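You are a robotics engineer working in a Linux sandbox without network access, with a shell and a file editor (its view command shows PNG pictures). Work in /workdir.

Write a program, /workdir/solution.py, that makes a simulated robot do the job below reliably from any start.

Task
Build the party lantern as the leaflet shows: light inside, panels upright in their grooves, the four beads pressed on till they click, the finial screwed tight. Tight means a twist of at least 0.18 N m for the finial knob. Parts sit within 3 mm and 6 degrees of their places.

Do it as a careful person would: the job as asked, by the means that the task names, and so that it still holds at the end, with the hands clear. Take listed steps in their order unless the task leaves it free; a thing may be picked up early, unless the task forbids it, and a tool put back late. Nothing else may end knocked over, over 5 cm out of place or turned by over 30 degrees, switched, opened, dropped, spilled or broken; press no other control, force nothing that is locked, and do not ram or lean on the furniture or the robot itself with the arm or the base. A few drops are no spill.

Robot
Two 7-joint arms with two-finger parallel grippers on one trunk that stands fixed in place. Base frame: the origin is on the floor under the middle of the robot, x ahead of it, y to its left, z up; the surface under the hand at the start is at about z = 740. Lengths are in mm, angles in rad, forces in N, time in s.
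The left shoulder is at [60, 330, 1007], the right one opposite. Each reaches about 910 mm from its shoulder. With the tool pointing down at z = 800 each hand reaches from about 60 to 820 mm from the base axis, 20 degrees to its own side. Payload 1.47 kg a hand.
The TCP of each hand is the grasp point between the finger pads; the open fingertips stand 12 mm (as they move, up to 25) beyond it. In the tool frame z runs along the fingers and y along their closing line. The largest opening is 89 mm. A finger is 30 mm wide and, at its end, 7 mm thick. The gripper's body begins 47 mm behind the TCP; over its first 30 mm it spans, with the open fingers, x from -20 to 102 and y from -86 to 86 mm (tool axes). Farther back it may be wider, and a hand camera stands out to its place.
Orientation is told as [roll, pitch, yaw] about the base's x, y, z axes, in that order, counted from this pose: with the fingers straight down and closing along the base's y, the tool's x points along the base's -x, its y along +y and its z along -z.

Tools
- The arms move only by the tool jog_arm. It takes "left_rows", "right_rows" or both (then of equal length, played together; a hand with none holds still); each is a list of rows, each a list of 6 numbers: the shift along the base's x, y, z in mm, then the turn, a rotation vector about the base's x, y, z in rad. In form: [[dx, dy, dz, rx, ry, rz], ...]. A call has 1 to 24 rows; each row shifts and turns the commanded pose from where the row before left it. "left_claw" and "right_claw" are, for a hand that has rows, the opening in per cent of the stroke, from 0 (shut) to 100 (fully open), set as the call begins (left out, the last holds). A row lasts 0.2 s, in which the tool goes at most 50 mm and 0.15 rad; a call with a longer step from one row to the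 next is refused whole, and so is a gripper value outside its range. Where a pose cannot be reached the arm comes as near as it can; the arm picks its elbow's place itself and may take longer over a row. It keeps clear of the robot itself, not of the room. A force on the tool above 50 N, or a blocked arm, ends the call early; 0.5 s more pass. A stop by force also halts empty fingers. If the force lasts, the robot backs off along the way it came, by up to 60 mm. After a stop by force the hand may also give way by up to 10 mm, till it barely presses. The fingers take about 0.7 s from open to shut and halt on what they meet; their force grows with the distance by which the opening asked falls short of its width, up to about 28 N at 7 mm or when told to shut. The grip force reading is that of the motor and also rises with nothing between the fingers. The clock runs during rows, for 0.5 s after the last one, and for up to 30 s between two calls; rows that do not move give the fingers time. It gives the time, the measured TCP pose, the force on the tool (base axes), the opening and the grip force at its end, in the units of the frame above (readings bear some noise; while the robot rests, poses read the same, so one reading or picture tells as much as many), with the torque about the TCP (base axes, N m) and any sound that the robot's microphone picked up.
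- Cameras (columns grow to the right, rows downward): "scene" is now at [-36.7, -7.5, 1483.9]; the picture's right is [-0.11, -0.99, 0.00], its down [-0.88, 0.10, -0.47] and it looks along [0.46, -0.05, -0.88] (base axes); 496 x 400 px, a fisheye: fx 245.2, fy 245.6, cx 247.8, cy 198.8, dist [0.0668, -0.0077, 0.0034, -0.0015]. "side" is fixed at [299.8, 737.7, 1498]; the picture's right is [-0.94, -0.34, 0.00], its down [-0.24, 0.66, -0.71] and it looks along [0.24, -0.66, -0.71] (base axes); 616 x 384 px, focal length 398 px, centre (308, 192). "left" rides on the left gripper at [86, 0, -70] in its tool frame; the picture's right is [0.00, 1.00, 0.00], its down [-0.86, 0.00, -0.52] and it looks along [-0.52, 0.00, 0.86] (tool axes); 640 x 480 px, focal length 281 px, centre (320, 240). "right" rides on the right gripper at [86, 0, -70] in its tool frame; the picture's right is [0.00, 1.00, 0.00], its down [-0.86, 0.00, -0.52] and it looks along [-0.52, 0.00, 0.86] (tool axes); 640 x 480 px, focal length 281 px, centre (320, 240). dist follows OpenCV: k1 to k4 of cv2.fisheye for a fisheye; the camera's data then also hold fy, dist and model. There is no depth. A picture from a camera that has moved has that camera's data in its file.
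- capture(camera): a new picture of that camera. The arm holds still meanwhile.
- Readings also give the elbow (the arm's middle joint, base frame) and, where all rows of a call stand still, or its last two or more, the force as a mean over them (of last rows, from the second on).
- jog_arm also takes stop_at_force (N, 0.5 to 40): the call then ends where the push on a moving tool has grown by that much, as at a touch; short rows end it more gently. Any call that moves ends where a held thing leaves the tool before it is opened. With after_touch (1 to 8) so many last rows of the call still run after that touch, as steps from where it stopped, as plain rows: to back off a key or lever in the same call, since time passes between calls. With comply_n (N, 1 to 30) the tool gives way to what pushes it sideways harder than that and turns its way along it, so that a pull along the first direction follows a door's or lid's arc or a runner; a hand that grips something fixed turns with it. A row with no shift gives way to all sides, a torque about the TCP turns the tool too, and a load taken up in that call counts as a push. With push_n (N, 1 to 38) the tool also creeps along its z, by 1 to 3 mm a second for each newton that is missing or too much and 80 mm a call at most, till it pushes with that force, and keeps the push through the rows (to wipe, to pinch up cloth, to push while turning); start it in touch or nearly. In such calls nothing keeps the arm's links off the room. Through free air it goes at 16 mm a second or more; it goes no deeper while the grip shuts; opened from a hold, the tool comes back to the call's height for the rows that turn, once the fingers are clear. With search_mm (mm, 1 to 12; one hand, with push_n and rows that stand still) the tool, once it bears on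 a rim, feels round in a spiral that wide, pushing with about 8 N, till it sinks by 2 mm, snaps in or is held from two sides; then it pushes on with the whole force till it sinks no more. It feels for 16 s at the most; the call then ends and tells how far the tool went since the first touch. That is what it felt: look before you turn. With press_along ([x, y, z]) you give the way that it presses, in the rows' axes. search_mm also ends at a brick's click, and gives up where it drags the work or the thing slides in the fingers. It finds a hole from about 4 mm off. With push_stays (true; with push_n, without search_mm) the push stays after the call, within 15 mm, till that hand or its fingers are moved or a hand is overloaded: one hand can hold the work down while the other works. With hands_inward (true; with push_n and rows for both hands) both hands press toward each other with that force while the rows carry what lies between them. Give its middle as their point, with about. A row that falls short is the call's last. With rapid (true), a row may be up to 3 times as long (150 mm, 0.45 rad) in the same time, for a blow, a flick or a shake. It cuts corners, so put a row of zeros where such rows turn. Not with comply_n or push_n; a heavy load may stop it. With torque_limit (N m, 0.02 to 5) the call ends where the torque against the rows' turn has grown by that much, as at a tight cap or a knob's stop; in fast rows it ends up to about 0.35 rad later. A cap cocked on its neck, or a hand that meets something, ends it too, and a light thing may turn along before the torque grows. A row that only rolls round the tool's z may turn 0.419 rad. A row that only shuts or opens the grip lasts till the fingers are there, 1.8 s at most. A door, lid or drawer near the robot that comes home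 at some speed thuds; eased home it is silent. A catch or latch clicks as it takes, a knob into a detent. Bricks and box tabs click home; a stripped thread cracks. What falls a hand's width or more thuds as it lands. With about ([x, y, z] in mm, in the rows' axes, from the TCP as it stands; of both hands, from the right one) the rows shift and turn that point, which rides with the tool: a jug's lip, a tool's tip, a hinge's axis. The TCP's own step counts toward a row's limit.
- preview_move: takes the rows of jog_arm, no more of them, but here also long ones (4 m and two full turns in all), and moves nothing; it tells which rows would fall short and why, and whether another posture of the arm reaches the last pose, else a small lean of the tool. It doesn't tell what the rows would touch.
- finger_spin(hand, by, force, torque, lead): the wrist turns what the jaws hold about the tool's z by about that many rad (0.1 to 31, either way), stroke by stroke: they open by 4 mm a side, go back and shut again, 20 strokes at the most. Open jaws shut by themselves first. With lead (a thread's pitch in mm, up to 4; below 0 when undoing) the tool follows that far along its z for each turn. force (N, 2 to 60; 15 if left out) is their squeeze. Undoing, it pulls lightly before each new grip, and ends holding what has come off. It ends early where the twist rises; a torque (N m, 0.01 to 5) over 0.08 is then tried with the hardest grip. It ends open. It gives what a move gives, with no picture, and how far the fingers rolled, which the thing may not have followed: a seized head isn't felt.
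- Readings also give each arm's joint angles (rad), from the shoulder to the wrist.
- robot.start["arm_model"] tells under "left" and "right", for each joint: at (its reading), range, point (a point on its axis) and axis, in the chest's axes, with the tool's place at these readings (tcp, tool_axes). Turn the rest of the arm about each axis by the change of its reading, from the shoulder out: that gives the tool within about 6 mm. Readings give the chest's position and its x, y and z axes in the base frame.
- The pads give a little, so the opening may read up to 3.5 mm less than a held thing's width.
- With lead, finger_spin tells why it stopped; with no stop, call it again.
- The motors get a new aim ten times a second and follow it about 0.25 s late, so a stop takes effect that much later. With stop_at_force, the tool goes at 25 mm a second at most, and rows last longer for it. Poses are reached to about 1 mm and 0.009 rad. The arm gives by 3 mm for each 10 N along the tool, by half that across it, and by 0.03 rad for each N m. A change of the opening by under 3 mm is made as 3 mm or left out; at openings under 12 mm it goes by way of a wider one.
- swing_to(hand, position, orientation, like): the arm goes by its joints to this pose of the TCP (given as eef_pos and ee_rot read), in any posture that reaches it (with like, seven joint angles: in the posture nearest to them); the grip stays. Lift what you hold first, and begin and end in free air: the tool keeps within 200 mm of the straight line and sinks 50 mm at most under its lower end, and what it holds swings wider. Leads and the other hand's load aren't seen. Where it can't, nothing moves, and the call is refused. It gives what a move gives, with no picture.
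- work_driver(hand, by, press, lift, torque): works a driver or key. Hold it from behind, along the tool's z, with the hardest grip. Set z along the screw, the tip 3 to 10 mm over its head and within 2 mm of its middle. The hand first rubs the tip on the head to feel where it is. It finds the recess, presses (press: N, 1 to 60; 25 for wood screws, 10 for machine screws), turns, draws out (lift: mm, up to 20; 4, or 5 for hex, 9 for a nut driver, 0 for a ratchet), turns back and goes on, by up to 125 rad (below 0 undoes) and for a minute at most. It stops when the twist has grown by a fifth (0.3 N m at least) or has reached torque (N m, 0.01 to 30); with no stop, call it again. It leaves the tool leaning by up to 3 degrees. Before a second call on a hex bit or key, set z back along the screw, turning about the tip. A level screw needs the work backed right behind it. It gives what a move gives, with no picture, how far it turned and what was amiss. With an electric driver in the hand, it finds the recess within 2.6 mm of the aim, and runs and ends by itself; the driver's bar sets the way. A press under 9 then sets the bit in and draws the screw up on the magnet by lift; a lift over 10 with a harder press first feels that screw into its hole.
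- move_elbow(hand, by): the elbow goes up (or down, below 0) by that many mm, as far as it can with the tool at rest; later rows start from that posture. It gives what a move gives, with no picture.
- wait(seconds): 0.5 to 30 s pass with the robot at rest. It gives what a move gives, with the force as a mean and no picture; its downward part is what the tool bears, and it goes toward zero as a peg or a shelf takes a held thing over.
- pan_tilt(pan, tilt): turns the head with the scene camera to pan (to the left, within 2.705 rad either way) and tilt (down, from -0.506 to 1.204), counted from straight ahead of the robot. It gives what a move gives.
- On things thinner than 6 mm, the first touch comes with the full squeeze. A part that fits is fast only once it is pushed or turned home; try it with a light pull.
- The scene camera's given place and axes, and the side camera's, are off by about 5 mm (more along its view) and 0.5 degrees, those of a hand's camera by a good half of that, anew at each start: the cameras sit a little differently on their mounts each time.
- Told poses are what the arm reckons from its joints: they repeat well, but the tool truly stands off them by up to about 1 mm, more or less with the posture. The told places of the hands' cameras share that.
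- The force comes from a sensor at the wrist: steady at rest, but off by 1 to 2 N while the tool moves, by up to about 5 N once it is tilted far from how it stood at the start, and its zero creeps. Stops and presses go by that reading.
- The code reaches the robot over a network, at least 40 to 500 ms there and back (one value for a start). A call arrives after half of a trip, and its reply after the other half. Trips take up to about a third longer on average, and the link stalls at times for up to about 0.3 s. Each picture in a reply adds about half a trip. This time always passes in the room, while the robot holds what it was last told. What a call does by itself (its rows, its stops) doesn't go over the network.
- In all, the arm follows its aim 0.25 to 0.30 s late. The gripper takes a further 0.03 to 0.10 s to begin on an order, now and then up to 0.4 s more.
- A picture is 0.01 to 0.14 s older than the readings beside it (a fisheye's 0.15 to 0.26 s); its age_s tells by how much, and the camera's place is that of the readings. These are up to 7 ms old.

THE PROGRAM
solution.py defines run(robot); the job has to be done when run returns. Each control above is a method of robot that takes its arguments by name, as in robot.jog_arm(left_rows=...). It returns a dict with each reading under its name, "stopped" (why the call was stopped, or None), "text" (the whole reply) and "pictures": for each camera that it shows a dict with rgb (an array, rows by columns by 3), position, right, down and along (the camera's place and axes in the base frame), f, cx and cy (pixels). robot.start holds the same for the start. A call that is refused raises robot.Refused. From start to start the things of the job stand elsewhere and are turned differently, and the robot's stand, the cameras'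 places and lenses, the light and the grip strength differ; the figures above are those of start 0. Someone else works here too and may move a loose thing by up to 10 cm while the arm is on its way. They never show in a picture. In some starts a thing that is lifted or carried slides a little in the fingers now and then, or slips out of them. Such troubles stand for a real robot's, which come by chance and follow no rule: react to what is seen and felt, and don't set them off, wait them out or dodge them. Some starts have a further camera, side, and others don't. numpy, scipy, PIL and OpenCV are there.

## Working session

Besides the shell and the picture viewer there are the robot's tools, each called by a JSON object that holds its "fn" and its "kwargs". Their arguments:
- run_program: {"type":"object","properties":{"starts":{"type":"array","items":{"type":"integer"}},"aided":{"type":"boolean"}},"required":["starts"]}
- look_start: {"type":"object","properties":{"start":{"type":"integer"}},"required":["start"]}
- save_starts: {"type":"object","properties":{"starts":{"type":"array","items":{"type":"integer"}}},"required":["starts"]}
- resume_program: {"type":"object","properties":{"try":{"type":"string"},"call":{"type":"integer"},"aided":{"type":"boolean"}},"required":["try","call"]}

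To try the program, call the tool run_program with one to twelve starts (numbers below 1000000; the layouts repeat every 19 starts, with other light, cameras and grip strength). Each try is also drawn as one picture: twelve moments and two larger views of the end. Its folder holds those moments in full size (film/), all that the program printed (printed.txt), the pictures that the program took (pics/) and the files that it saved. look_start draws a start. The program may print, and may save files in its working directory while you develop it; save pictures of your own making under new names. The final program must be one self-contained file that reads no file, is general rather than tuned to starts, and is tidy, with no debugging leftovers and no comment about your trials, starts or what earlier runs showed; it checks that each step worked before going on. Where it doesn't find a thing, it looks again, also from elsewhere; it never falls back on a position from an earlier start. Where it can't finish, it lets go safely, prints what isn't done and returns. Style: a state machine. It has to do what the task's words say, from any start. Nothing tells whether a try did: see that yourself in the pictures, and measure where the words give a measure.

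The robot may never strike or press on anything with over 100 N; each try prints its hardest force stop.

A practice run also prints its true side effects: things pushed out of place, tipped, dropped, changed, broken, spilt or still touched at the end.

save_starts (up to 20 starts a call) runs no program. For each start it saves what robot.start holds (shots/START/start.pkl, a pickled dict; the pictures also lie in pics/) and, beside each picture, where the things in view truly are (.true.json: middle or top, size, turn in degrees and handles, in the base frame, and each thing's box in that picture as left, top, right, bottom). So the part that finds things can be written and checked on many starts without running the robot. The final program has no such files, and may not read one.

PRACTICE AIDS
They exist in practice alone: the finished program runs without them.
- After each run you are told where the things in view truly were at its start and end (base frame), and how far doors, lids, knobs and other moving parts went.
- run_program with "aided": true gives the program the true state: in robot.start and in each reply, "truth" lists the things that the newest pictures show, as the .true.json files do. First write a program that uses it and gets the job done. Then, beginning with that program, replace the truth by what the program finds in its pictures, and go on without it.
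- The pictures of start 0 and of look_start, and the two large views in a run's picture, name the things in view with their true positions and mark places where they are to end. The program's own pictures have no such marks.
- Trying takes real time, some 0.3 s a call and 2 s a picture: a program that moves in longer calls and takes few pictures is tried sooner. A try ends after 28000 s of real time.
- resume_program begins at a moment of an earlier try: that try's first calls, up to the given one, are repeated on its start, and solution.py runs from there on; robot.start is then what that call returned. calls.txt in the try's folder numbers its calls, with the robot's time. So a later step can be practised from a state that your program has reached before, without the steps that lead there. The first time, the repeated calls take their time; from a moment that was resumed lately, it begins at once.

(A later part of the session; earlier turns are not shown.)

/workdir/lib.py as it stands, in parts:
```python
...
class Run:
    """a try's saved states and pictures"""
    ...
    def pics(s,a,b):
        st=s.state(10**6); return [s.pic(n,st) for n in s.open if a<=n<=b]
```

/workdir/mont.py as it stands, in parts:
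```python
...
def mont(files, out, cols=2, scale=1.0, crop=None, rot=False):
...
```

View /workdir/runs/014_start30/film.png

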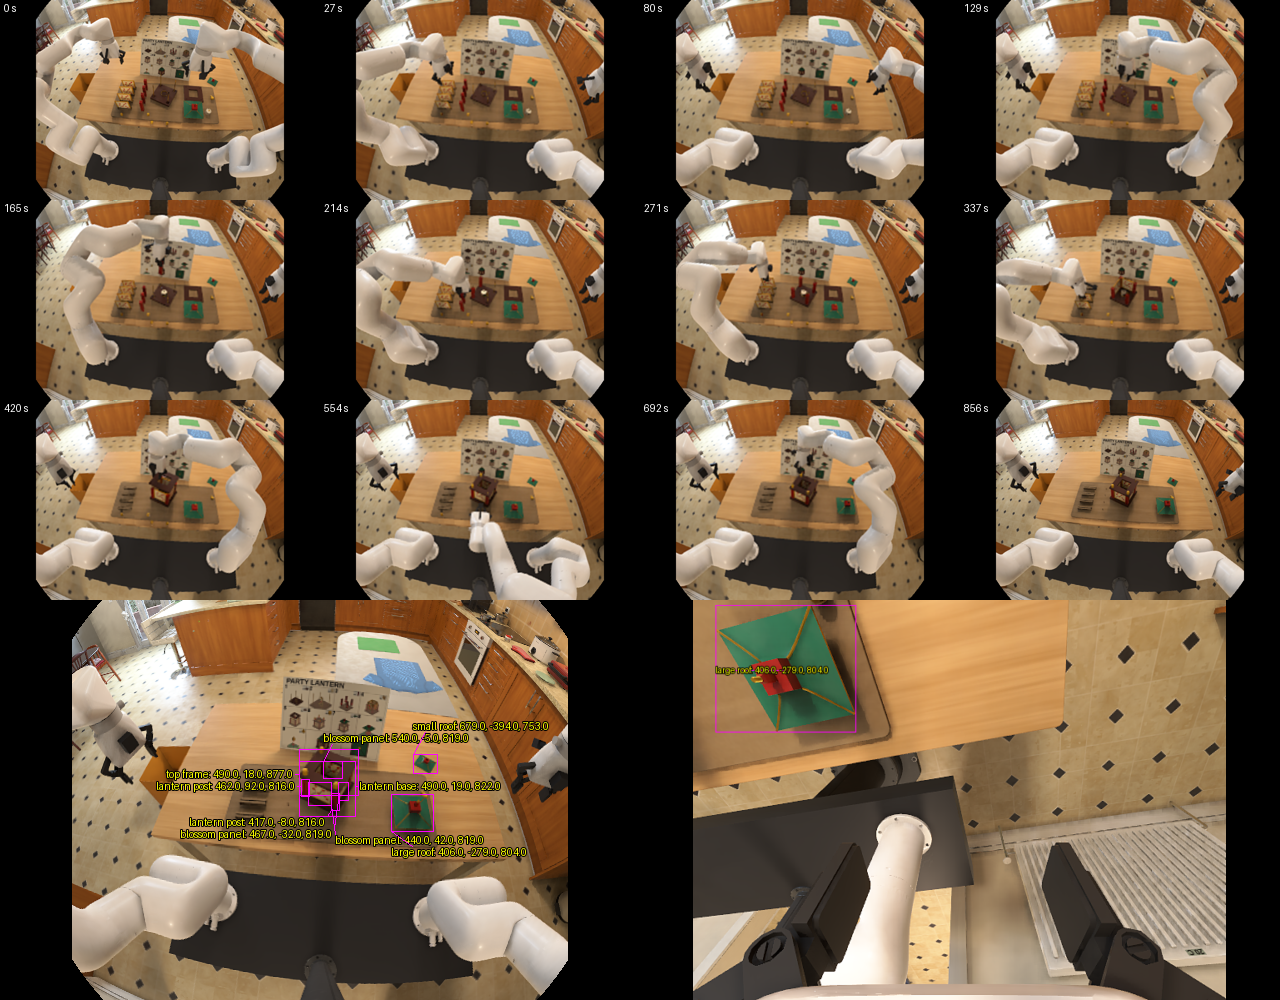

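```bash
cd /workdir && cat > t15.py <<'EOF'
from lib import *
r=Run('014_start30')
ps=r.pics(311,356)
print([ (p.n,np.round(p.tool[:3,3])) for p in ps])
ims=[]
for p in ps:
    if p.n in (313,315,347,350,353,355) or len(ims)<0:
        im=np.ascontiguousarray(p.rgb[::-1,::-1]); cv2.putText(im,str(p.n),(5,20),0,.6,(255,255,0),2); ims.append(im)
mont(ims,'v/a.png',3)
EOF
python3 t15.py; cat src/f_scene.py
```

```text
[(313, array([349.,  18., 915.])), (315, array([344.,  50., 929.])), (321, array([310., 295., 822.])), (324, array([311., 297., 777.])), (328, array([311., 296., 822.])), (331, array([418.,  -7., 940.])), (338, array([418.,  -7., 967.])), (344, array([415.,  -5., 988.])), (347, array([439., -16., 929.])), (350, array([404., -28., 929.])), (353, array([313., -17., 914.])), (355, array([341., -10., 914.]))]


# ------------------------------------------------------------------ the scene

Sighting = namedtuple("Sighting", "colour kind fit")


class Thing:
    """A loose part; it is sure once its height and tilt are known well enough to take it."""

    def __init__(self, kind, at, sure):
        self.kind, self.pose, self.sure = kind, at, sure
        self.failed = []        # the arms and tool poses with which it could not be taken

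    @property
    def middle(self):
        return apply(self.pose, self.kind.shape.middle)


def grid(centre, radius, step=4.0):
    """Level points around a centre, at the mat's height."""
    offsets = np.mgrid[-radius:radius + 1:step, -radius:radius + 1:step].reshape(2, -1).T
    offsets = offsets[np.hypot(*offsets.T) <= radius]
    return np.c_[offsets + centre[:2], np.full(len(offsets), MAT)]


class Scene:
    """Where the lantern, the loose parts and the things around them are."""

    SEEN, FOUND = 0.42, 0.5         # the support that confirms a known thing, and a new one

    def __init__(self):
        self.base, self.mat = upright((500, 0, MAT)), None
        self.built, self.lantern = [], BASE.shape
        self.fixtures, self.loose = [], []

    def bodies(self, without=None):
        return ([(self.lantern, self.base), *self.fixtures]
                + [(thing.kind.shape, thing.pose) for thing in self.loose if thing is not without])

    def missing(self, kind):
        return kind.count > sum(item.kind is kind for item in self.built + self.loose)

    def add_to_lantern(self, step):
        self.built.append(step)
        self.lantern = joined([(BASE.shape, np.eye(4))] + [(kind.shape, place) for kind, place in self.built])

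    # ---- the ground

    def beyond_mat(self, points):
        """How far the points lie outside the mat's outline; below 0 inside."""
        if self.mat is None:
            return np.full(len(points), -np.inf)
        over = np.abs(apply(inverse(self.mat), points)[:, :2] - MAT_MIDDLE) - MAT_HALF + MAT_CORNER
        return np.linalg.norm(np.maximum(over, 0), axis=1) + np.minimum(over.max(1), 0) - MAT_CORNER

    def ground(self, points, margin=0.0):
        return np.where(self.beyond_mat(points) < margin, MAT, TABLE)

    def headroom(self, shape, at, margin=0.0):
        points = apply(at, shape.wire)
        return float((points[:, 2] - self.ground(points, margin)).min())

    def spots(self, centre, radius):
        """Points on the mat and the table around a centre."""
        spots = grid(centre, radius)
        spots[:, 2] = self.ground(spots)
        return spots[self.beyond_mat(spots) < 220]

    def at_rest(self, kind, at):
        """The nearest pose in which the part stands or lies level on the ground."""
        middle, ups = apply(at, kind.shape.middle), []
        for rest, _ in kind.rests:
            for twin in kind.twins(at) if kind.period else [kind.twins(at)[0]]:
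                ups.append((rotation_onto(twin[:3, :3] @ rest[2, :3], Z), twin))
        lean, twin = min(ups, key=lambda item: np.linalg.norm(item[0]))
        at = pose(middle, turn(lean) @ twin[:3, :3]) @ pose(-kind.shape.middle)
        return raised(at, self.ground(middle[None])[0] - apply(at, kind.shape.corners)[:, 2].min())

    def stands_on_mat(self, kind, at):
        return (tilt_of(at) < 0.01 and abs(at[2, 3] - MAT) < 1.5
                and self.beyond_mat(apply(at, kind.shape.corners)).max() < 0)

    def has_room(self, shape, at):
        """Whether no known body takes up this place."""
        inner = apply(at, [centre for centre, _ in shape.balls])
        return all(clearance(shape, at, other, there, 1.0) > -3 and other.distance(apply(inverse(there), inner), 1.0) > 0
                   for other, there in self.bodies() if other not in HOLDERS.values())

    # ---- finding and following things

    def fit_resting(self, kind, guess, pictures, others):
        """Fits a loose part, level on the ground unless the pictures speak against that."""
        free = Fit(kind.shape, guess, pictures, [5, 5, 4, 0.2, 0.2, 0.2], others)
        if 0.3 < free.support < 0.75:
            free = Fit(kind.shape, free.pose, pictures, [5, 5, 4, 0.2, 0.2, 0.2], others)
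        level = max((Fit(kind.shape, self.at_rest(kind, at), pictures, [4, 4, 0.3, 0.002, 0.002, 0.2], others)
                     for at in (guess, free.pose)), key=lambda fit: fit.support)
        free.support -= 0.06 + 0.1 * max(0.0, -0.7 - self.headroom(kind.shape, free.pose))
        if level.support < free.support:
            return free
        level.pose = self.at_rest(kind, level.pose)
        return level

    def identify(self, kind, guess, pictures, others, evidence):
        """The best fit near a guess, with how well the colours agree with it and its kind."""
        if kind not in KNOBS:
            fit = self.fit_resting(kind, guess, pictures, others)
            return Sighting(evidence.score(kind, fit.pose)[0], kind, fit)
        middle = apply(guess, kind.shape.middle)
        patches = Patches(evidence, middle)
        guesses = [(knob, patches.centred(knob.shape, at)) for knob in KNOBS for at in knob.ways_to_lie(middle)]
        guesses.sort(key=lambda item: -patches.compare(item[0].shape, item[1])[0])
        fits = [(knob, self.fit_resting(knob, at, pictures, others)) for knob, at in [(kind, guess), *guesses[:4]]]
        return max((Sighting(patches.compare(knob.shape, fit.pose)[0], knob, fit) for knob, fit in fits),
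                   key=lambda seen: seen.colour + seen.fit.support)

    def sightings(self, kind, pictures, spots, thing=None):
        """Parts of the kind on the spots, and where the thing was last, the surest first."""
        others = self.bodies(thing)
        evidence = Evidence(pictures, others)
        guesses = evidence.search(kind, spots, 0.35, 2 if thing else kind.count + 4) + ([thing.pose] if thing else [])
        found = [self.identify(kind, guess, pictures, others, evidence) for guess in guesses]
        for g, s in zip(guesses, found): note("candidate", s.kind.name, g, s.fit.pose, s.fit.support, s.fit.count, s.colour)  #dev
        return sorted((seen for seen in found if seen.fit.support > self.SEEN and seen.colour > 0.35
                       and seen.fit.count > 20), key=lambda seen: -seen.fit.support - 0.5 * seen.colour)

    def find(self, kinds, pictures, spots):
        """Adds missing parts that the pictures show."""
        for sought in kinds:
            for _, kind, fit in self.sightings(sought, pictures, spots) if self.missing(sought) else ():
                if fit.support > self.FOUND and self.missing(kind) and self.has_room(kind.shape, fit.pose):
                    sure = fit.support > 0.65 and self.stands_on_mat(kind, fit.pose)
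                    self.loose.append(Thing(kind, fit.pose, sure))
                    note("found", kind.name, fit.pose, fit.support)  #dev

    def find_lantern(self, pictures, radius, held=()):
        """Seeks the lantern around its last place by the widest part on its top."""
        kind, place = [(BASE, np.eye(4)), *(step for step in self.built if step.kind in (FRAME, LARGE_ROOF))][-1]
        others, spots = [*self.bodies()[1:], *held], grid(self.base[:3, 3], radius) + place[:3, 3]
        fits = [Fit(self.lantern, BASE.nearest(at @ inverse(place), self.base), pictures,
                    [8, 8, 4, 0.01, 0.01, 0.1], others, reaches=(12, 8, 5, 3, 2))
                for at in Evidence(pictures, others).search(kind, spots, 0.2, 4)]
        note("find lantern", *[item for fit in fits for item in (fit.pose, fit.support)])  #dev
        best = max(fits, key=lambda fit: fit.support, default=None)
        if best is None or best.support < self.FOUND:
            return False
        self.base = upright((*best.pose[:2, 3], MAT), yaw_of(best.pose))
        return True

    def find_store(self, pictures):
        """Finds the rows of posts and panels, which also tell where the mat lies."""
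        others = self.bodies()
        spots = grid(self.base[:3, 3], 420, 6.0)
        fits = [Fit(STORE.shape, guess, pictures, [6, 6, 0.5, 0.002, 0.002, 0.04], others)
                for guess in Evidence(pictures, others).search(STORE, spots, most=3)]
        note("store", *[item for fit in fits for item in (fit.pose, fit.support)])  #dev
        best = max(fits, key=lambda fit: fit.support, default=None)
        if best is None or best.support < 0.35:
            return False
        self.mat = upright((*best.pose[:2, 3], MAT), yaw_of(best.pose))
        self.fixtures += [(HOLDERS[kind], self.mat @ place) for kind, place in STORED]
        self.loose += [Thing(kind, self.mat @ place, True) for kind, place in STORED]
        return True

    def find_leaflet(self, pictures):
        spots = grid(self.base[:3, 3], 480, 8.0) + Z * (TABLE - MAT)
        for at in Evidence(pictures, self.bodies()).search(LEAFLET, spots, 0.55, 1):
            self.fixtures.append((LEAFLET.shape, at))
            note("leaflet", at)  #dev

    def track(self, thing, picture):
        """Follows a loose part into a new picture; gives whether it is still about there."""
        fit = Fit(thing.kind.shape, thing.pose, [picture], [3, 3, 0.4, 0.001, 0.001, 0.1], self.bodies(thing))
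        note("track", thing.kind.name, fit.pose, fit.support, fit.count, "moved", apart(fit.pose, thing.pose))  #dev
        if fit.support > self.SEEN:
            thing.pose = raised(fit.pose, thing.pose[2, 3] - fit.pose[2, 3])
        return fit.support > self.SEEN

    def fit_held(self, kind, held, picture):
        """Fits a part in the fingers; it may have slid there, and a long one may have swung."""
        tool, others, long = picture.tool, self.bodies(), kind in (POST, PANEL)

        def fitted(guess, swing):
            spread = [1, 0.4, 1, 0.004, swing if long else 1e-4, 0.004]
            return Fit(kind.shape, guess, [picture], spread, others, tool[:3, :3], (5, 4, 3, 2))

        still = fitted(tool @ held, 0.005)
        note("held", inverse(tool) @ still.pose, still.support, still.level_support, still.count)  #dev
        if still.support + still.level_support > 1.45:
            return still
        slips = np.mgrid[-3:3.1, -10:28, -0.48:0.49:0.015] if long else np.mgrid[-1:1.1, -4:13, 0:1]
        slips = slips.reshape(3, -1).T      # across, down and swing
        pivot = tool @ pose(Z * (tip_reach(picture.opening) - 10))
        poses = np.tile(pivot, (len(slips), 1, 1))
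        poses[:, :3, :3] = tool[:3, :3] @ Rotation.from_rotvec(slips[:, 2:] * Y).as_matrix()
        poses[:, :3, 3] += slips[:, :2] @ (unit(np.cross(tool[:3, 1], Z)), -Z)
        poses = poses @ inverse(pivot) @ tool @ held
        scores = level_scores(picture, kind.shape, still.pose, [*others, *picture.hand()], poses)
        scores -= np.abs(slips) @ (0.02, 0.003, 0.25)
        fits = [(0.0, still)]
        for straight in [True] * 3 + [False] * 12 * long:
            index = np.where(straight & (np.abs(slips[:, 2]) > 1e-6), -2, scores).argmax()
            fits.append((0.12 if straight else 0.22, fitted(poses[index], 0.005 if straight else 0.02)))
            scores[(np.abs(slips - slips[index]) < (4, 2.5, 0.03)).all(1)] = -1
        best = max(fits, key=lambda item: item[1].support + item[1].level_support - item[0])[1]
        if best is not still: note("slid", inverse(tool) @ best.pose, best.support, best.level_support, best.count)  #dev
        return best

    def track_lantern(self, pictures, held=()):
        guess = upright((*self.base[:2, 3], MAT), yaw_of(self.base))
        fit = Fit(self.lantern, guess, pictures, [2, 2, 0.6, 0.002, 0.002, 0.02], [*self.bodies()[1:], *held],
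                  reaches=(6, 4, 3, 2))
        note("lantern", fit.pose, fit.support, fit.count)  #dev
        if fit.support > self.SEEN:
            self.base = fit.pose
        return fit.support > self.SEEN


class Obstacles:
    """Bodies to keep clear of."""

    def __init__(self, bodies):
        self.bodies = bodies
        corners = [apply(at, shape.corners) for shape, at in bodies]
        self.lows, self.highs = np.array([c.min(0) for c in corners]), np.array([c.max(0) for c in corners])

    def room(self, bodies, limit):
        """How near the bodies come to any obstacle, up to limit."""
        least = limit
        for shape, at in bodies:
            corners = apply(at, shape.corners)
            near = ((self.lows < corners.max(0) + limit) & (self.highs > corners.min(0) - limit)).all(1)
            for index in np.flatnonzero(near):
                least = min(least, clearance(shape, at, *self.bodies[index], limit))
        return least
```

View /workdir/v/a.png

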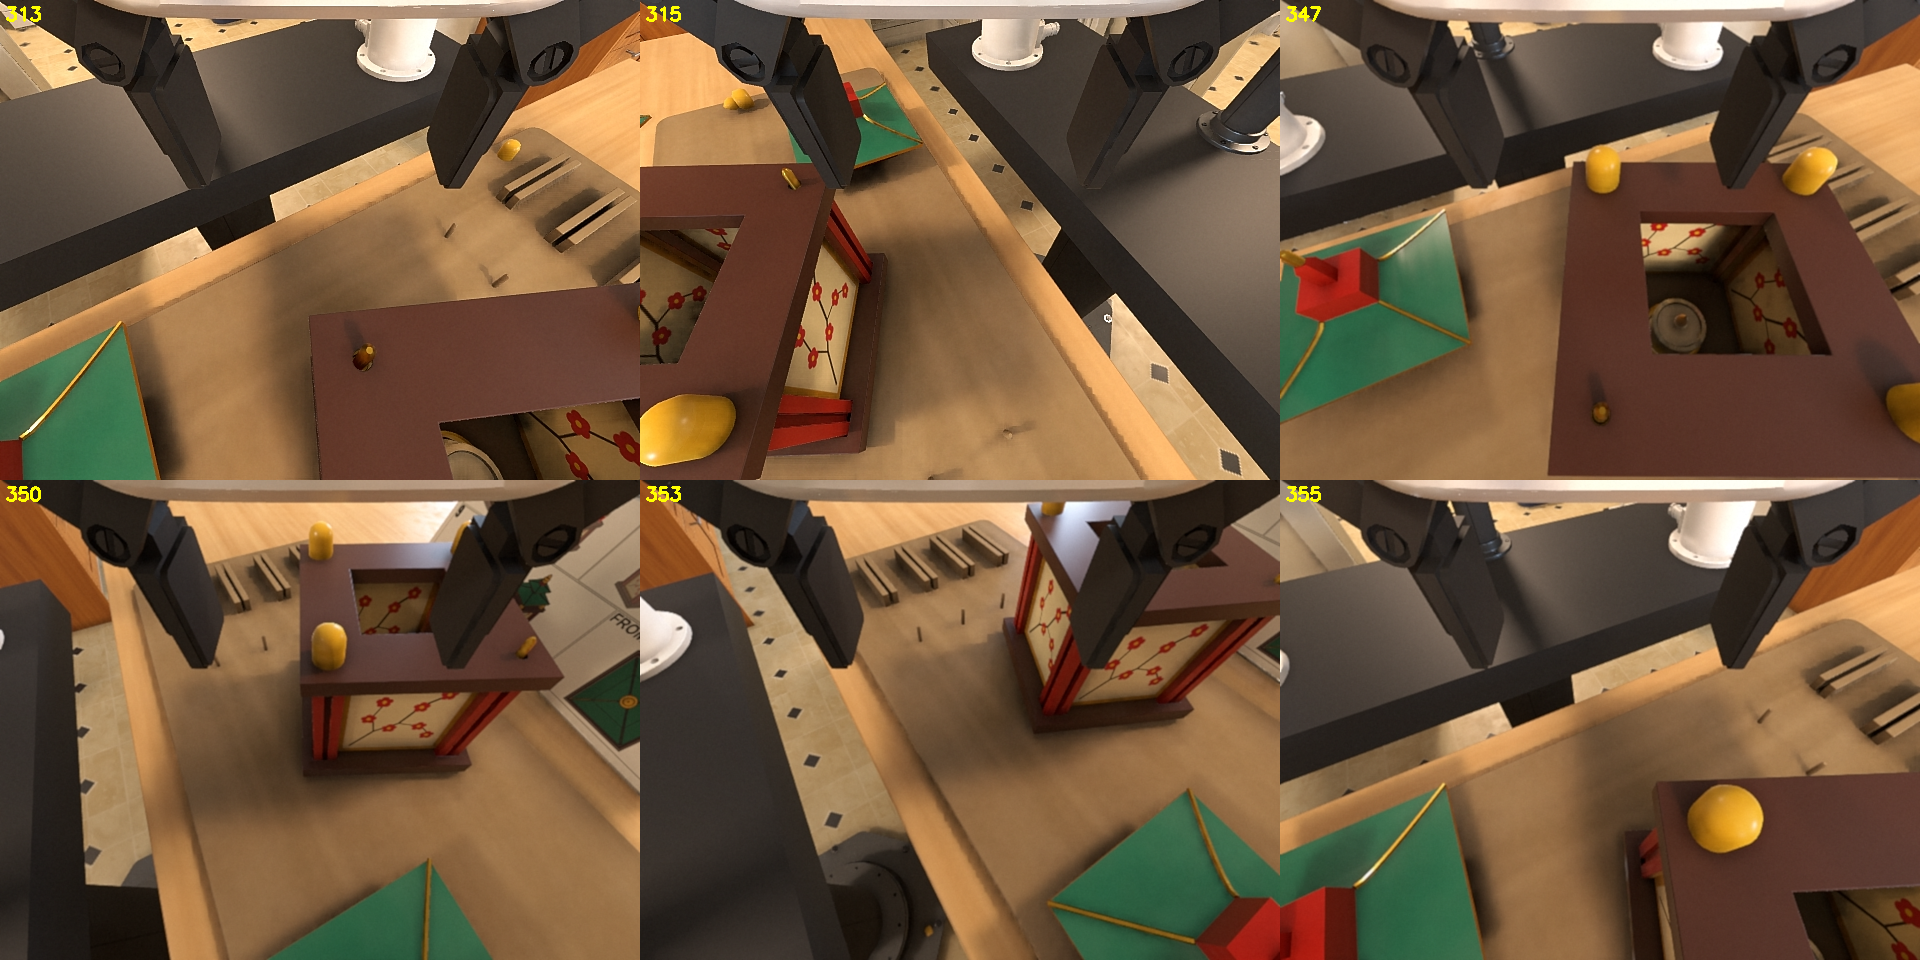

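```bash
cd /workdir && n=$(python3 lg.py 014_start28 -g "TROUBLE" | sed -n 2p | cut -d' ' -f1); python3 lg.py 014_start28 $((n-14)) $((n+32)) -w 210 | grep -v "^== choose" | cut -c1-200
```

```text
# 014_start28
154 L[0 0 0 0 0 0]x1 c0.00 -> t265.4 [479.4 286.1 842.8] [-0.007 0.003 1.6] F[2.7 0.3 -0.3] T[-0.08 -0.22 -0.01] o3.5
155 L[0 0 28.0 0 0 0]x2 saf=20 -> t267.1 [477.6 286.4 870.8] [0 0.002 1.6] F[-0.5 0.1 -0.4] T[-0.03 -0.07 0.02] o3.5
156 L[0 0 25.8 0 -0 -0]x1 -> t267.9 [477.8 287.0 896.4] [0 0.002 1.6] F[-0.1 0.2 -0.5] T[-0.04 -0.02 0.01] o3.5
 TRUTH blossom panel [478.0, 288.0, 854.0] y-90.0 t0.0 | blossom panel [547.0, 4.0, 819.0] y90.0 t0.0
 held (0.5,-0.3,94.0 y0.1 t0.4) 0.62 0.64 227
== carry call 157 clock 268 real 1161 cpu 60 panel 11 tries 1
158 L[13.3 -228.3 115.2 -0 0.001 1.6]x18 -> t273.0 [490.4 57.6 1011.5] [0.002 0.002 3.1] F[0.1 0.1 -0.6] T[-0.01 0.01 0.01] o3.5
159 L[0 0 -16.0 -0 -0 0]x1 saf=6 -> t274.2 [490.7 57.9 995.9] [0.003 0.002 3.1] F[-0.3 0.1 -0.5] T[-0.03 -0.03 0.01] o3.5
== line_up call 159 clock 274 real 1187 cpu 60 panel 11 tries 1
 TRUTH blossom panel [491.0, 58.0, 953.0] y0.0 t0.0
 held (0.3,-0.5,94.1 y0.4 t0.2) 0.59 0.60 182
 slid (1.4,0.1,89.3 y-0.0 t0.4) 0.65 0.74 217
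 lantern (492.8,3.4,747.3 y0.1 t0.2) 0.75 899
 error [-0.031 0.395 -3.9 2.4 2.2 9.0]
161 L[-0.001 -0.013 -3.9 0 0 0.009]x1 -> t276.1 [490.7 57.6 991.4] [0.003 0.002 -3.1] F[-0.2 0.4 -0.4] T[-0.06 -0.02 0.02] o3.5
162 L[0 0.55 0 0 0 0]x1 -> t277.0 [491.1 58.5 991.3] [0.003 0.002 -3.1] F[0 0.1 -0.3] T[-0.02 0 0.02] o3.5
163 L[-0.794 0 0 0 0 0]x1 -> t277.8 [489.8 57.9 991.6] [0.003 0.002 -3.1] F[-0.3 0.2 -0.6] T[-0.04 -0.04 0.02] o3.5
 settled [0.506 0.25 0.269 3.0 2.0 -0.503]
== enter call 163 clock 278 real 1201 cpu 61 panel 11 tries 1
164 L[0 0 -24.0 0 0 0]x24 saf=3 -> t283.2 [489.9 58.0 967.4] [0.003 0.002 -3.1] F[-0.2 0.3 -0.4] T[-0.05 -0.03 0.02] o3.5
165 L[0 0 -15.0 0 0 0]x15 saf=3 -> t286.8 [490.3 58.5 953.8] [0.004 0.009 -3.1] F[2.3 0.2 0.6] T[-0.07 -0.18 0.03] o3.5
 crept [0 0] 95.94 [2.3 0.2 0.6] [-0.07 -0.18 0.03]
== seat call 165 clock 287 real 1245 cpu 61 panel 11 tries 1
166 L[0 0 -98.4 0 0 0]x6 saf=6 -> t291.6 [490.5 58.4 862.4] [0.004 0.004 -3.1] F[0.2 0.4 0.6] T[-0.08 -0.01 0.01] o3.5 STOP stopped in row 5 (left hand): the force on the tool changed by as much
 lowered 4.53 [0.2 0.4 0.6]
167 L[0 0 -7.0 0 0 0]x4 saf=6 -> t292.9 [490.5 58.2 862.4] [0.002 0.004 -3.1] F[-0.1 0.5 0.2] T[-0.07 -0.06 0.01] o3.5 STOP stopped in row 3 (left hand): the force on the tool changed by as much
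 lowered 4.53 [-0.1 0.5 0.2]
168 L[0 0 0 0 0 0]x2 push_n=10  search_mm=3 -> t310.0 [492.4 60.8 862.3] [-0.001 0.002 -3.1] F[-8.0 2.7 9.1] T[-0.03 -0.06 0.09] o3.5 TEXT the left tool went since the first touch: [1.8, 3.0, -0.4]
 searched 4.43 [-8.0 2.7 9.1]
 TROUBLE the panel stops 4 mm short of its place
== recover call 168 clock 310 real 1539 cpu 61 panel 11 tries 2
169 L[0 0 129.6 0 0 0]x3 saf=15 -> t315.8 [494.8 62.0 987.5] [-0.002 0 -3.1] F[-0.2 0.5 -0.6] T[-0.07 -0.01 0.01] o3.5
== carry call 169 clock 316 real 1609 cpu 61 panel 11 tries 2
170 L[-4.3 -2.9 20.4 -0.001 0.002 -0.001]x4 -> t317.2 [490.8 59.1 1008.3] [-0.004 0 -3.1] F[-0.2 0.7 -0.4] T[-0.11 -0.02 0.01] o3.5
171 L[0 0 -16.0 0 -0 -0]x1 saf=6 -> t318.5 [490.4 58.9 992.2] [-0.004 0 -3.1] F[-0.1 0.5 -0.4] T[-0.07 -0.01 0.01] o3.5
== line_up call 171 clock 318 real 1628 cpu 61 panel 11 tries 2
 TRUTH lantern base [492.0, 7.0, 822.0] y-91.0 t0.0 | battery light [492.0, 8.0, 792.0] y45.0 t0.0 | lantern post [547.0, -49.0, 816.0] y-90.0 t0.0 | lantern post [438.0, 63.0, 816.0] y-94.0 t0.0 | la
 held (1.2,0.2,89.4 y-0.1 t0.4) 0.65 0.74 214
 lantern (492.5,7.4,747.4 y-0.7 t0.2) 0.78 886
 error [0.948 2.6 -0.261 -3.2 0.14 -24.7]
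173 L[0.952 2.6 0 -0 0 -0.025]x1 -> t320.3 [491.1 61.5 992.2] [-0.004 0 3.1] F[-0.2 0.5 -0.5] T[-0.08 -0.03 0.01] o3.5
 settled [0.078 0.106 -0.176 -4.0 0.046 0.056]
 TRUTH blossom panel [491.0, 62.0, 950.0] y-1.0 t0.0
 held (1.2,0.1,89.4 y-0.0 t0.4) 0.65 0.71 215
 lantern (492.5,7.2,747.3 y-0.7 t0.2) 0.76 910
 error [0.236 0.269 -0.132 -3.4 0.031 0.919]
 settled [0.236 0.269 -0.132 -3.4 0.031 0.919]
== enter call 174 clock 320 real 1643 cpu 62 panel 11 tries 2
175 L[0 0 -24.0 0 0 0]x24 saf=3 -> t326.5 [491.7 61.0 968.3] [-0.004 0 3.1] F[-0.2 0.5 -0.2] T[-0.08 -0.02 0.01] o3.5
176 L[0 0 -16.0 0 0 0]x16 saf=3 -> t330.4 [492.0 61.2 951.9] [-0.004 0 3.1] F[-0.2 0.6 -0.1] T[-0.1 -0.03 0.01] o3.5
 crept [0 0] 93.99 [-0.2 0.6 -0.1] [-0.1 -0.03 0.01]
== seat call 176 clock 330 real 1693 cpu 62 panel 11 tries 2
177 L[0 0 -96.5 0 0 0]x6 saf=6 -> t335.2 [491.9 61.2 862.0] [-0.002 0.002 3.1] F[-0.2 0.8 0.4] T[-0.11 -0.04 0.01] o3.5 STOP stopped in row 6 (left hand): the force on the tool changed by as much
 lowered 4.10 [-0.2 0.8 0.4]
178 L[0 0 -6.6 0 0 0]x4 saf=6 -> t336.4 [491.9 61.2 862.0] [-0.004 0.002 3.1] F[-0.2 0.9 0.4] T[-0.12 -0.05 0.01] o3.5 STOP stopped in row 3 (left hand): the force on the tool changed by as much
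 lowered 4.10 [-0.2 0.9 0.4]
179 L[0 0 0 0 0 0]x2 push_n=10  search_mm=3 -> t353.6 [495.8 64.1 861.7] [0.001 0.002 3.1] F[-7.3 2.8 8.4] T[-0.06 -0.1 0.09] o3.5 TEXT the left tool went since the first touch: [3.7, 3.2, -0.4]
 searched 3.80 [-7.3 2.8 8.4]
== release call 179 clock 354 real 1933 cpu 63 panel 11 tries 2
180 L[0 0 0 0 0 0]x1 c20.22 -> t355.0 [495.7 64.3 861.7] [0 0 3.1] F[-0.2 0.6 -0.2] T[-0.1 -0.02 0.01] o18.0
181 L[0 0 55.0 0 0 0]x2 -> t356.0 [496.7 64.9 912.5] [0 0 3.1] F[-0.1 0.9 -0.9] T[-0.15 0 0] o18.0
182 L[0 0 4.2 0 0 0]x1 -> t356.8 [497.1 64.5 917.8] [0.002 0 3.1] F[-0.2 0.7 -0.3] T[-0.11 -0.03 0] o18.0
== check call 182 clock 357 real 1955 cpu 63 panel 11 tries 2
 TRUTH lantern base [491.0, 9.0, 822.0] y-94.0 t0.0 | battery light [491.0, 10.0, 792.0] y42.0 t0.0 | lantern post [541.0, -50.0, 816.0] y-94.0 t0.0 | lantern post [440.0, 68.0, 816.0] y-94.0 t0.0 | l
 lantern (491.5,8.4,748.6 y-2.1 t0.2) 0.37 1161
 find lantern (498.0,11.3,751.1 y-12.7 t0.8) 0.28 (491.8,9.4,749.3 y-5.0 t1.1) 0.52 (497.9,40.1,753.1 y-5.5 t2.4) 0.19 (498.2,-2.3,750.6 y-21.6 t0.7) 0.27
 lantern (490.5,9.2,746.8 y-4.0 t0.2) 0.78 1168
 checked (-0.0,-0.0,-1.0 y1.1 t0.1) 0.98 138
 plan panel left 0.41 lean 0.00 0.00 (420.6,287.5,841.5 y-89.8 t0.0) (435.1,13.0,859.1 y86.0 t0.2) ok
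== approach call 185 clock 357 real 1960 cpu 64 panel 10 tries 0
186 L[-75.5 223.0 -20.2 -0 0.003 1.6]x18 c20.22 -> t362.7 [422.4 288.5 897.3] [0 -0.004 -1.5] F[-0.1 0.7 0.1] T[-0.12 -0.01 0.01] o18.0
187 L[-2.0 0 0 0 -0 -0.021]x1 c20.22 -> t363.5 [420.0 288.5 897.2] [0 -0.003 -1.6] F[-0.1 0.7 -0.2] T[-0.11 -0.01 0.01] o18.0
 track panel (418.7,287.3,748.9 y89.9 t0.0) 0.63 141 moved 1.96
== grasp call 188 clock 364 real 1970 cpu 64 panel 10 tries 1
189 L[-1.9 -0.261 -0 0 0 -0.006]x1 -> t364.4 [418.2 288.0 896.8] [0 -0.003 -1.6] F[-0.2 0.7 -0.2] T[-0.11 -0.02 0.02] o18.0
190 L[0 0 -53.8 0 0 0]x5 saf=6 -> t367.6 [417.5 288.2 842.6] [-0.002 -0.003 -1.6] F[-0.3 0.6 -0.2] T[-0.1 -0.03 0.02] o18.0
 track panel (418.7,287.5,748.7 y89.5 t0.0) 0.75 187 moved 0.22
192 L[0 0 0 0 0 0]x1 c0.00 -> t368.9 [419.5 288.3 843.3] [0.007 -0.004 -1.6] F[2.5 0.3 -0.3] T[-0.1 -0.22 0.06] o3.5
193 L[0 0 28.0 0 0 0]x2 saf=20 -> t370.7 [418.1 288.3 871.1] [-0.002 -0.004 -1.6] F[-0.1 0.6 -0.6] T[-0.1 0.01 0.01] o3.5
194 L[0 0 25.8 -0 0 -0]x1 -> t371.5 [417.8 288.3 896.7] [-0.002 -0.002 -1.6] F[-0.4 0.9 -0.5] T[-0.14 -0.04 0.01] o3.5
 TRUTH lantern base [490.0, 9.0, 822.0] y-94.0 t0.0 | blossom panel [418.0, 287.0, 854.0] y-90.0 t0.0
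 held (-0.8,-0.5,94.0 y-0.1 t0.3) 0.76 0.56 196
== carry call 195 clock 372 real 2005 cpu 65 panel 10 tries 1
196 L[12.2 -211.6 115.3 -0 0 -2.5]x24 -> t377.7 [429.8 76.3 1011.5] [0 -0.003 2.2] F[0.2 0.8 -0.4] T[-0.13 0.05 0.01] o3.5
197 L[3.7 -63.5 0 -0 -0 -0.708]x7 -> t379.8 [434.2 12.5 1012.3] [-0.003 -0.002 1.5] F[0 1.0 -0.5] T[-0.15 0.01 0.01] o3.5
198 L[0 0 -16.0 0 0 0]x1 saf=6 -> t381.1 [433.6 12.4 996.6] [-0.004 -0.002 1.5] F[-0.2 0.6 -0.5] T[-0.09 -0.01 0.01] o3.5
== line_up call 198 clock 381 real 2043 cpu 65 panel 10 tries 1
 TRUTH blossom panel [434.0, 14.0, 953.0] y86.0 t0.0
 held (-0.9,-0.8,94.4 y-0.2 t0.4) 0.71 0.62 178
 lantern (490.6,9.0,746.7 y-4.2 t0.2) 0.71 847
 error [0.192 -0.774 -0.296 -1.8 3.6 3.4]
200 L[0 -0.774 0 0 0 0]x1 -> t382.8 [433.2 11.4 996.4] [-0.004 -0.002 1.5] F[-0.1 0.6 -0.6] T[-0.09 0 0.01] o3.5
```

```bash
cd /workdir && n=$(python3 lg.py 014_start28 -g "TROUBLE" | sed -n 4p | cut -d' ' -f1); python3 lg.py 014_start28 $((n-12)) $((n+26)) -w 210 | grep -v "^== choose" | cut -c1-220;  n=$(python3 lg.py 014_start29 -g "TROUBLE" | sed -n 2p | cut -d' ' -f1); python3 lg.py 014_start29 $((n-6)) $((n+12)) -w 210 | grep -v "^== choose" | cut -c1-200
```

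```text
# 014_start28
409 R[96.3 -337.8 -171.8 -0 -0 -0.68]x16 c100.00 -> t748.1 [587.4 -327.0 838.2] [0.003 0 2.4] F[-0.1 -0.1 -0.3] T[0.01 -0.02 0.01] o88.8
411 R[0.642 -20.6 0 0 0 1.6]x14 c100.00 -> t751.7 [588.0 -347.0 838.8] [-0.001 0 -2.3] F[0 -0.1 -0.2] T[0.02 0 0.01] o88.8
 inspected small roof (599.2,-336.8,749.0 y83.7 t0.0) 0.96 0.93 headroom 0.00
 plan small roof right 0.11 lean 0.00 0.00 (599.2,-336.8,788.4 y-96.3 t0.0) (493.1,12.5,990.9 y-94.5 t0.2) ok
== approach call 414 clock 752 real 4190 cpu 92 small roof 2 tries 0
415 R[10.1 10.3 -5.6 0 -0 0.64]x8 c40.45 -> t754.9 [597.7 -336.5 833.5] [-0.002 -0.001 -1.7] F[-0.3 -0.2 -0.2] T[0.02 -0.04 0.01] o36.0
 track small roof (598.9,-337.2,748.6 y83.7 t0.0) 0.97 196 moved 0.48
== grasp call 416 clock 755 real 4197 cpu 92 small roof 2 tries 1
417 R[-0.367 -0.326 -0 0 -0 -0]x1 -> t755.9 [597.6 -336.7 833.6] [-0.002 -0.001 -1.7] F[-0.1 -0.1 0] T[0.01 -0.03 0.01] o36.0
418 R[0 0 -45.0 0 0 0]x4 saf=6 -> t758.6 [597.5 -337.4 788.4] [-0.002 -0.001 -1.7] F[-0.1 0 0.1] T[-0.01 -0.02 0.01] o36.0
 track small roof (599.0,-337.2,748.6 y83.6 t0.0) 0.94 178 moved 0.14
420 R[0 0 0 0 0 0]x1 c0.00 -> t759.8 [597.4 -337.3 788.3] [-0.002 -0.001 -1.7] F[-0.1 0 0.2] T[0 -0.02 0.01] o22.0
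421 R[0 0 28.0 0 0 0]x2 saf=20 -> t761.4 [597.2 -337.5 815.7] [-0.002 -0.001 -1.7] F[0.1 0.3 -0.3] T[-0.05 0.01 0] o0.0 STOP stopped in row 2 (right hand): the held thing left the tool; the comma
 TROUBLE the small roof did not come up
== recover call 421 clock 761 real 4224 cpu 92 small roof 2 tries 2
422 R[0 0 0 0 0 0]x1 c40.45 -> t762.5 [597.4 -337.5 816.2] [-0.002 -0.001 -1.7] F[-0.1 0.5 -0.3] T[-0.08 -0.03 0] o36.0
423 R[0 0 55.0 0 0 0]x2 -> t763.7 [597.6 -337.6 871.5] [0 -0.001 -1.7] F[0 0.1 0.4] T[-0.02 -0.01 0] o36.0
== search call 423 clock 764 real 4229 cpu 92 small roof 2 tries 2
424 R[2.1 19.2 43.2 0.001 -0.002 -0.001]x4 c100.00 -> t765.1 [599.0 -318.0 914.2] [0 -0.003 -1.7] F[-0.4 0.2 -0.1] T[-0.03 -0.07 0.01] o88.5
 TRUTH small roof [596.0, -337.0, 762.0] y83.0 t0.0
 found small roof (596.1,-336.5,749.0 y82.8 t0.0) 0.92
== inspect call 425 clock 765 real 4234 cpu 92 small roof 2 tries 2
426 R[-6.0 -32.7 -75.0 0 0 -0.035]x4 c100.00 -> t767.1 [594.2 -350.6 839.0] [0 -0.003 -1.7] F[-0.1 0.1 0.3] T[-0.02 -0.03 0] o88.5
428 R[-12.2 16.6 0 0 -0 -1.6]x14 c100.00 -> t770.7 [581.3 -334.3 839.0] [-0.004 -0.002 3.0] F[0.1 -0.1 0.3] T[0.01 0 0] o88.5
 inspected small roof (596.2,-336.4,749.0 y83.1 t0.0) 0.94 0.93 headroom 0.00
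 plan small roof right 0.11 lean 0.00 0.00 (596.2,-336.4,788.4 y173.1 t0.0) (493.1,12.5,990.9 y175.5 t0.2) ok
== approach call 431 clock 771 real 4250 cpu 93 small roof 2 tries 2
432 R[14.5 -2.1 -5.6 0 0 0.035]x3 c40.45 -> t772.7 [596.2 -336.5 833.6] [-0.002 -0.002 3.0] F[-0.3 0 -0.1] T[0 -0.06 0.01] o36.5
 track small roof (596.0,-336.2,748.5 y83.1 t0.0) 0.97 197 moved 0.29
== grasp call 433 clock 773 real 4255 cpu 93 small roof 2 tries 3
434 R[-0.231 0.188 -0 0 -0 -0]x1 -> t773.7 [596.0 -336.5 833.6] [-0.002 -0.002 3.0] F[-0.1 0.1 -0.1] T[-0.01 -0.02 0.01] o36.5
435 R[0 0 -45.0 0 0 0]x4 saf=6 -> t776.5 [596.0 -335.8 788.5] [-0.002 -0.002 3.0] F[0 -0.1 0.1] T[0.01 -0.01 0.01] o36.5
 track small roof (596.2,-336.2,748.5 y83.0 t0.0) 0.93 178 moved 0.14
437 R[0 0 0 0 0 0]x1 c0.00 -> t777.7 [596.2 -335.7 788.7] [-0.002 -0.002 3.0] F[0 0 0.1] T[-0.01 -0.02 0.01] o22.0
438 R[0 0 28.0 0 0 0]x2 saf=20 -> t779.4 [596.4 -336.3 816.8] [-0.002 -0.002 3.0] F[-0.2 -0.1 -0.6] T[0.01 -0.04 0] o22.0
439 R[0 0 17.0 0 -0 -0]x1 -> t780.2 [595.8 -336.4 832.8] [-0.002 -0.003 3.0] F[-0.1 0.1 -0.5] T[0 -0.02 0] o22.0
 TRUTH small roof [596.0, -336.0, 807.0] y83.0 t0.0
 held (-0.6,-0.1,40.1 y-0.1 t0.1) 0.93 0.92 173
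== carry call 440 clock 780 real 4289 cpu 93 small roof 2 tries 3
441 R[-102.4 348.6 216.1 -0 0 0.041]x16 -> t784.2 [493.1 12.5 1049.5] [0.002 0 3.1] F[-0.3 -0.1 -0.2] T[0.01 -0.05 0.01] o22.0
442 R[0 0 -16.0 0 -0 -0]x1 saf=6 -> t785.4 [493.0 12.6 1033.0] [0.002 -0.002 3.1] F[-0.1 0 -0.3] T[-0.01 -0.01 0.01] o22.0
== line_up call 442 clock 785 real 4304 cpu 93 small roof 2 tries 3
 TRUTH small roof [493.0, 12.0, 1007.0] y86.0 t0.0
 held (-0.3,-0.1,39.9 y-0.1 t0.1) 0.77 0.58 173
 lantern (492.4,11.6,748.7 y-4.5 t0.1) 0.88 234
 error [-0.496 -1.1 -0.082 1.6 -1.1 -0.208]
444 R[0 -1.1 0 0 0 0]x1 -> t786.6 [493.8 11.4 1033.3] [0.002 0 3.1] F[-0.5 0.1 -0.4] T[-0.02 -0.08 0.01] o22.0
445 R[-1.2 0 0 0 0 0]x1 -> t787.4 [492.4 11.8 1033.2] [0.002 0 3.1] F[-0.1 0.2 -0.2] T[-0.03 -0.03 0.01] o22.0
 settled [0.157 -0.508 -0.134 2.0 -0.154 -1.2]
== seat call 445 clock 787 real 4311 cpu 93 small roof 2 tries 3
446 R[0 0 -44.6 0 0 0]x19 saf=6 -> t791.9 [492.6 11.5 990.4] [0 -0.002 3.1] F[-0.9 -0.3 2.7] T[-0.02 0.01 0.03] o22.0
 lowered -0.67 [-0.9 -0.3 2.7]
== release call 446 clock 792 real 4335 cpu 93 small roof 2 tries 3
447 R[0 0 0 0 0 0]x1 c40.45 -> t792.9 [492.5 11.3 988.5] [0 -0.002 3.1] F[-0.2 0.1 0.3] T[-0.01 -0.03 0.01] o36.5
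# 014_start29
 plan panel left 2.93 lean 20.00 0.20 (688.3,286.1,842.5 y-89.5 t20.0) (695.8,-1.0,862.4 y-89.7 t20.1) ok
== approach call 128 clock 239 real 1015 cpu 51 panel 12 tries 0
129 L[-4.8 341.4 -19.2 -0.618 0.614 1.4]x18 c20.22 -> t244.0 [688.4 286.0 898.1] [-0.003 -0.351 -1.6] F[-0.3 -0.4 0.9] T[0.11 -0.05 0.02] o18.1
 track panel (687.1,286.1,749.0 y89.5 t0.0) 0.75 167 moved 1.93
== grasp call 130 clock 244 real 1024 cpu 51 panel 12 tries 1
131 L[-1.2 -1.5 0 -0 0 -0.017]x1 -> t245.2 [687.0 283.9 897.6] [-0.004 -0.351 -1.6] F[-0.1 -0.4 0.3] T[0.09 -0.03 0.01] o18.1
132 L[0 0 -55.6 0 0 0]x5 saf=6 -> t248.4 [686.8 283.8 841.0] [-0.006 -0.351 -1.6] F[-0.1 -0.2 0.5] T[0.06 -0.04 0.02] o18.1
 track panel (687.3,285.0,749.1 y89.6 t0.0) 0.39 197 moved 1.08
 TROUBLE the panel is not between the fingers
== recover call 133 clock 248 real 1034 cpu 51 panel 12 tries 2
134 L[0 0 0 0 0 0]x1 c20.34 -> t249.6 [686.9 284.0 841.6] [-0.004 -0.351 -1.6] F[-0.3 -0.2 0.3] T[0.06 -0.06 0.02] o18.1
135 L[0 0 70.0 0 0 0]x2 -> t250.9 [686.8 284.2 912.8] [-0.002 -0.349 -1.6] F[0.2 -0.2 0.6] T[0.07 0 0] o18.1
== inspect call 135 clock 251 real 1039 cpu 51 panel 12 tries 2
136 L[1.7 13.9 -13.5 0.349 -0.025 -0.128]x5 c100.00 -> t252.8 [688.3 297.7 898.1] [0 -0.003 -1.7] F[0.1 -0.3 0.4] T[0.06 -0.01 0] o88.7
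138 L[10.6 -14.7 0 0 0 -1.6]x14 c100.00 -> t256.5 [698.9 283.9 898.5] [-0.004 0.002 3.0] F[0.3 -0.6 0.3] T[0.09 0.01 0] o88.7
 inspected panel (690.1,285.2,749.1 y90.0 t1.5) 0.83 0.80 headroom -0.05
 plan panel left 3.20 lean 20.00 0.20 (687.6,283.8,842.5 y89.8 t20.2) (695.8,-1.0,862.4 y90.3 t20.1) ok
== approach call 141 clock 256 real 1057 cpu 52 panel 12 tries 2
142 L[-11.8 0.063 -0.282 -0.333 -0.267 -1.4]x13 c20.22 -> t261.2 [686.7 284.3 897.8] [-0.03 0.353 1.6] F[-0.1 -0.1 0.4] T[0.02 -0.04 0.01] o17.7
 track panel (689.9,285.1,749.0 y90.0 t1.5) 0.83 127 moved 0.23
== grasp call 143 clock 261 real 1065 cpu 52 panel 12 tries 3
144 L[-0.252 -0.058 -0.001 -0 -0 -0.001]x1 -> t262.4 [686.7 284.2 897.9] [-0.03 0.353 1.6] F[-0.1 -0.2 0.4] T[0.06 -0.03 0.01] o17.7
145 L[0 0 -56.2 0 0 0]x5 saf=6 -> t265.7 [686.7 283.4 841.7] [-0.028 0.353 1.6] F[0 -0.3 0.2] T[0.06 -0.02 0] o17.7
```

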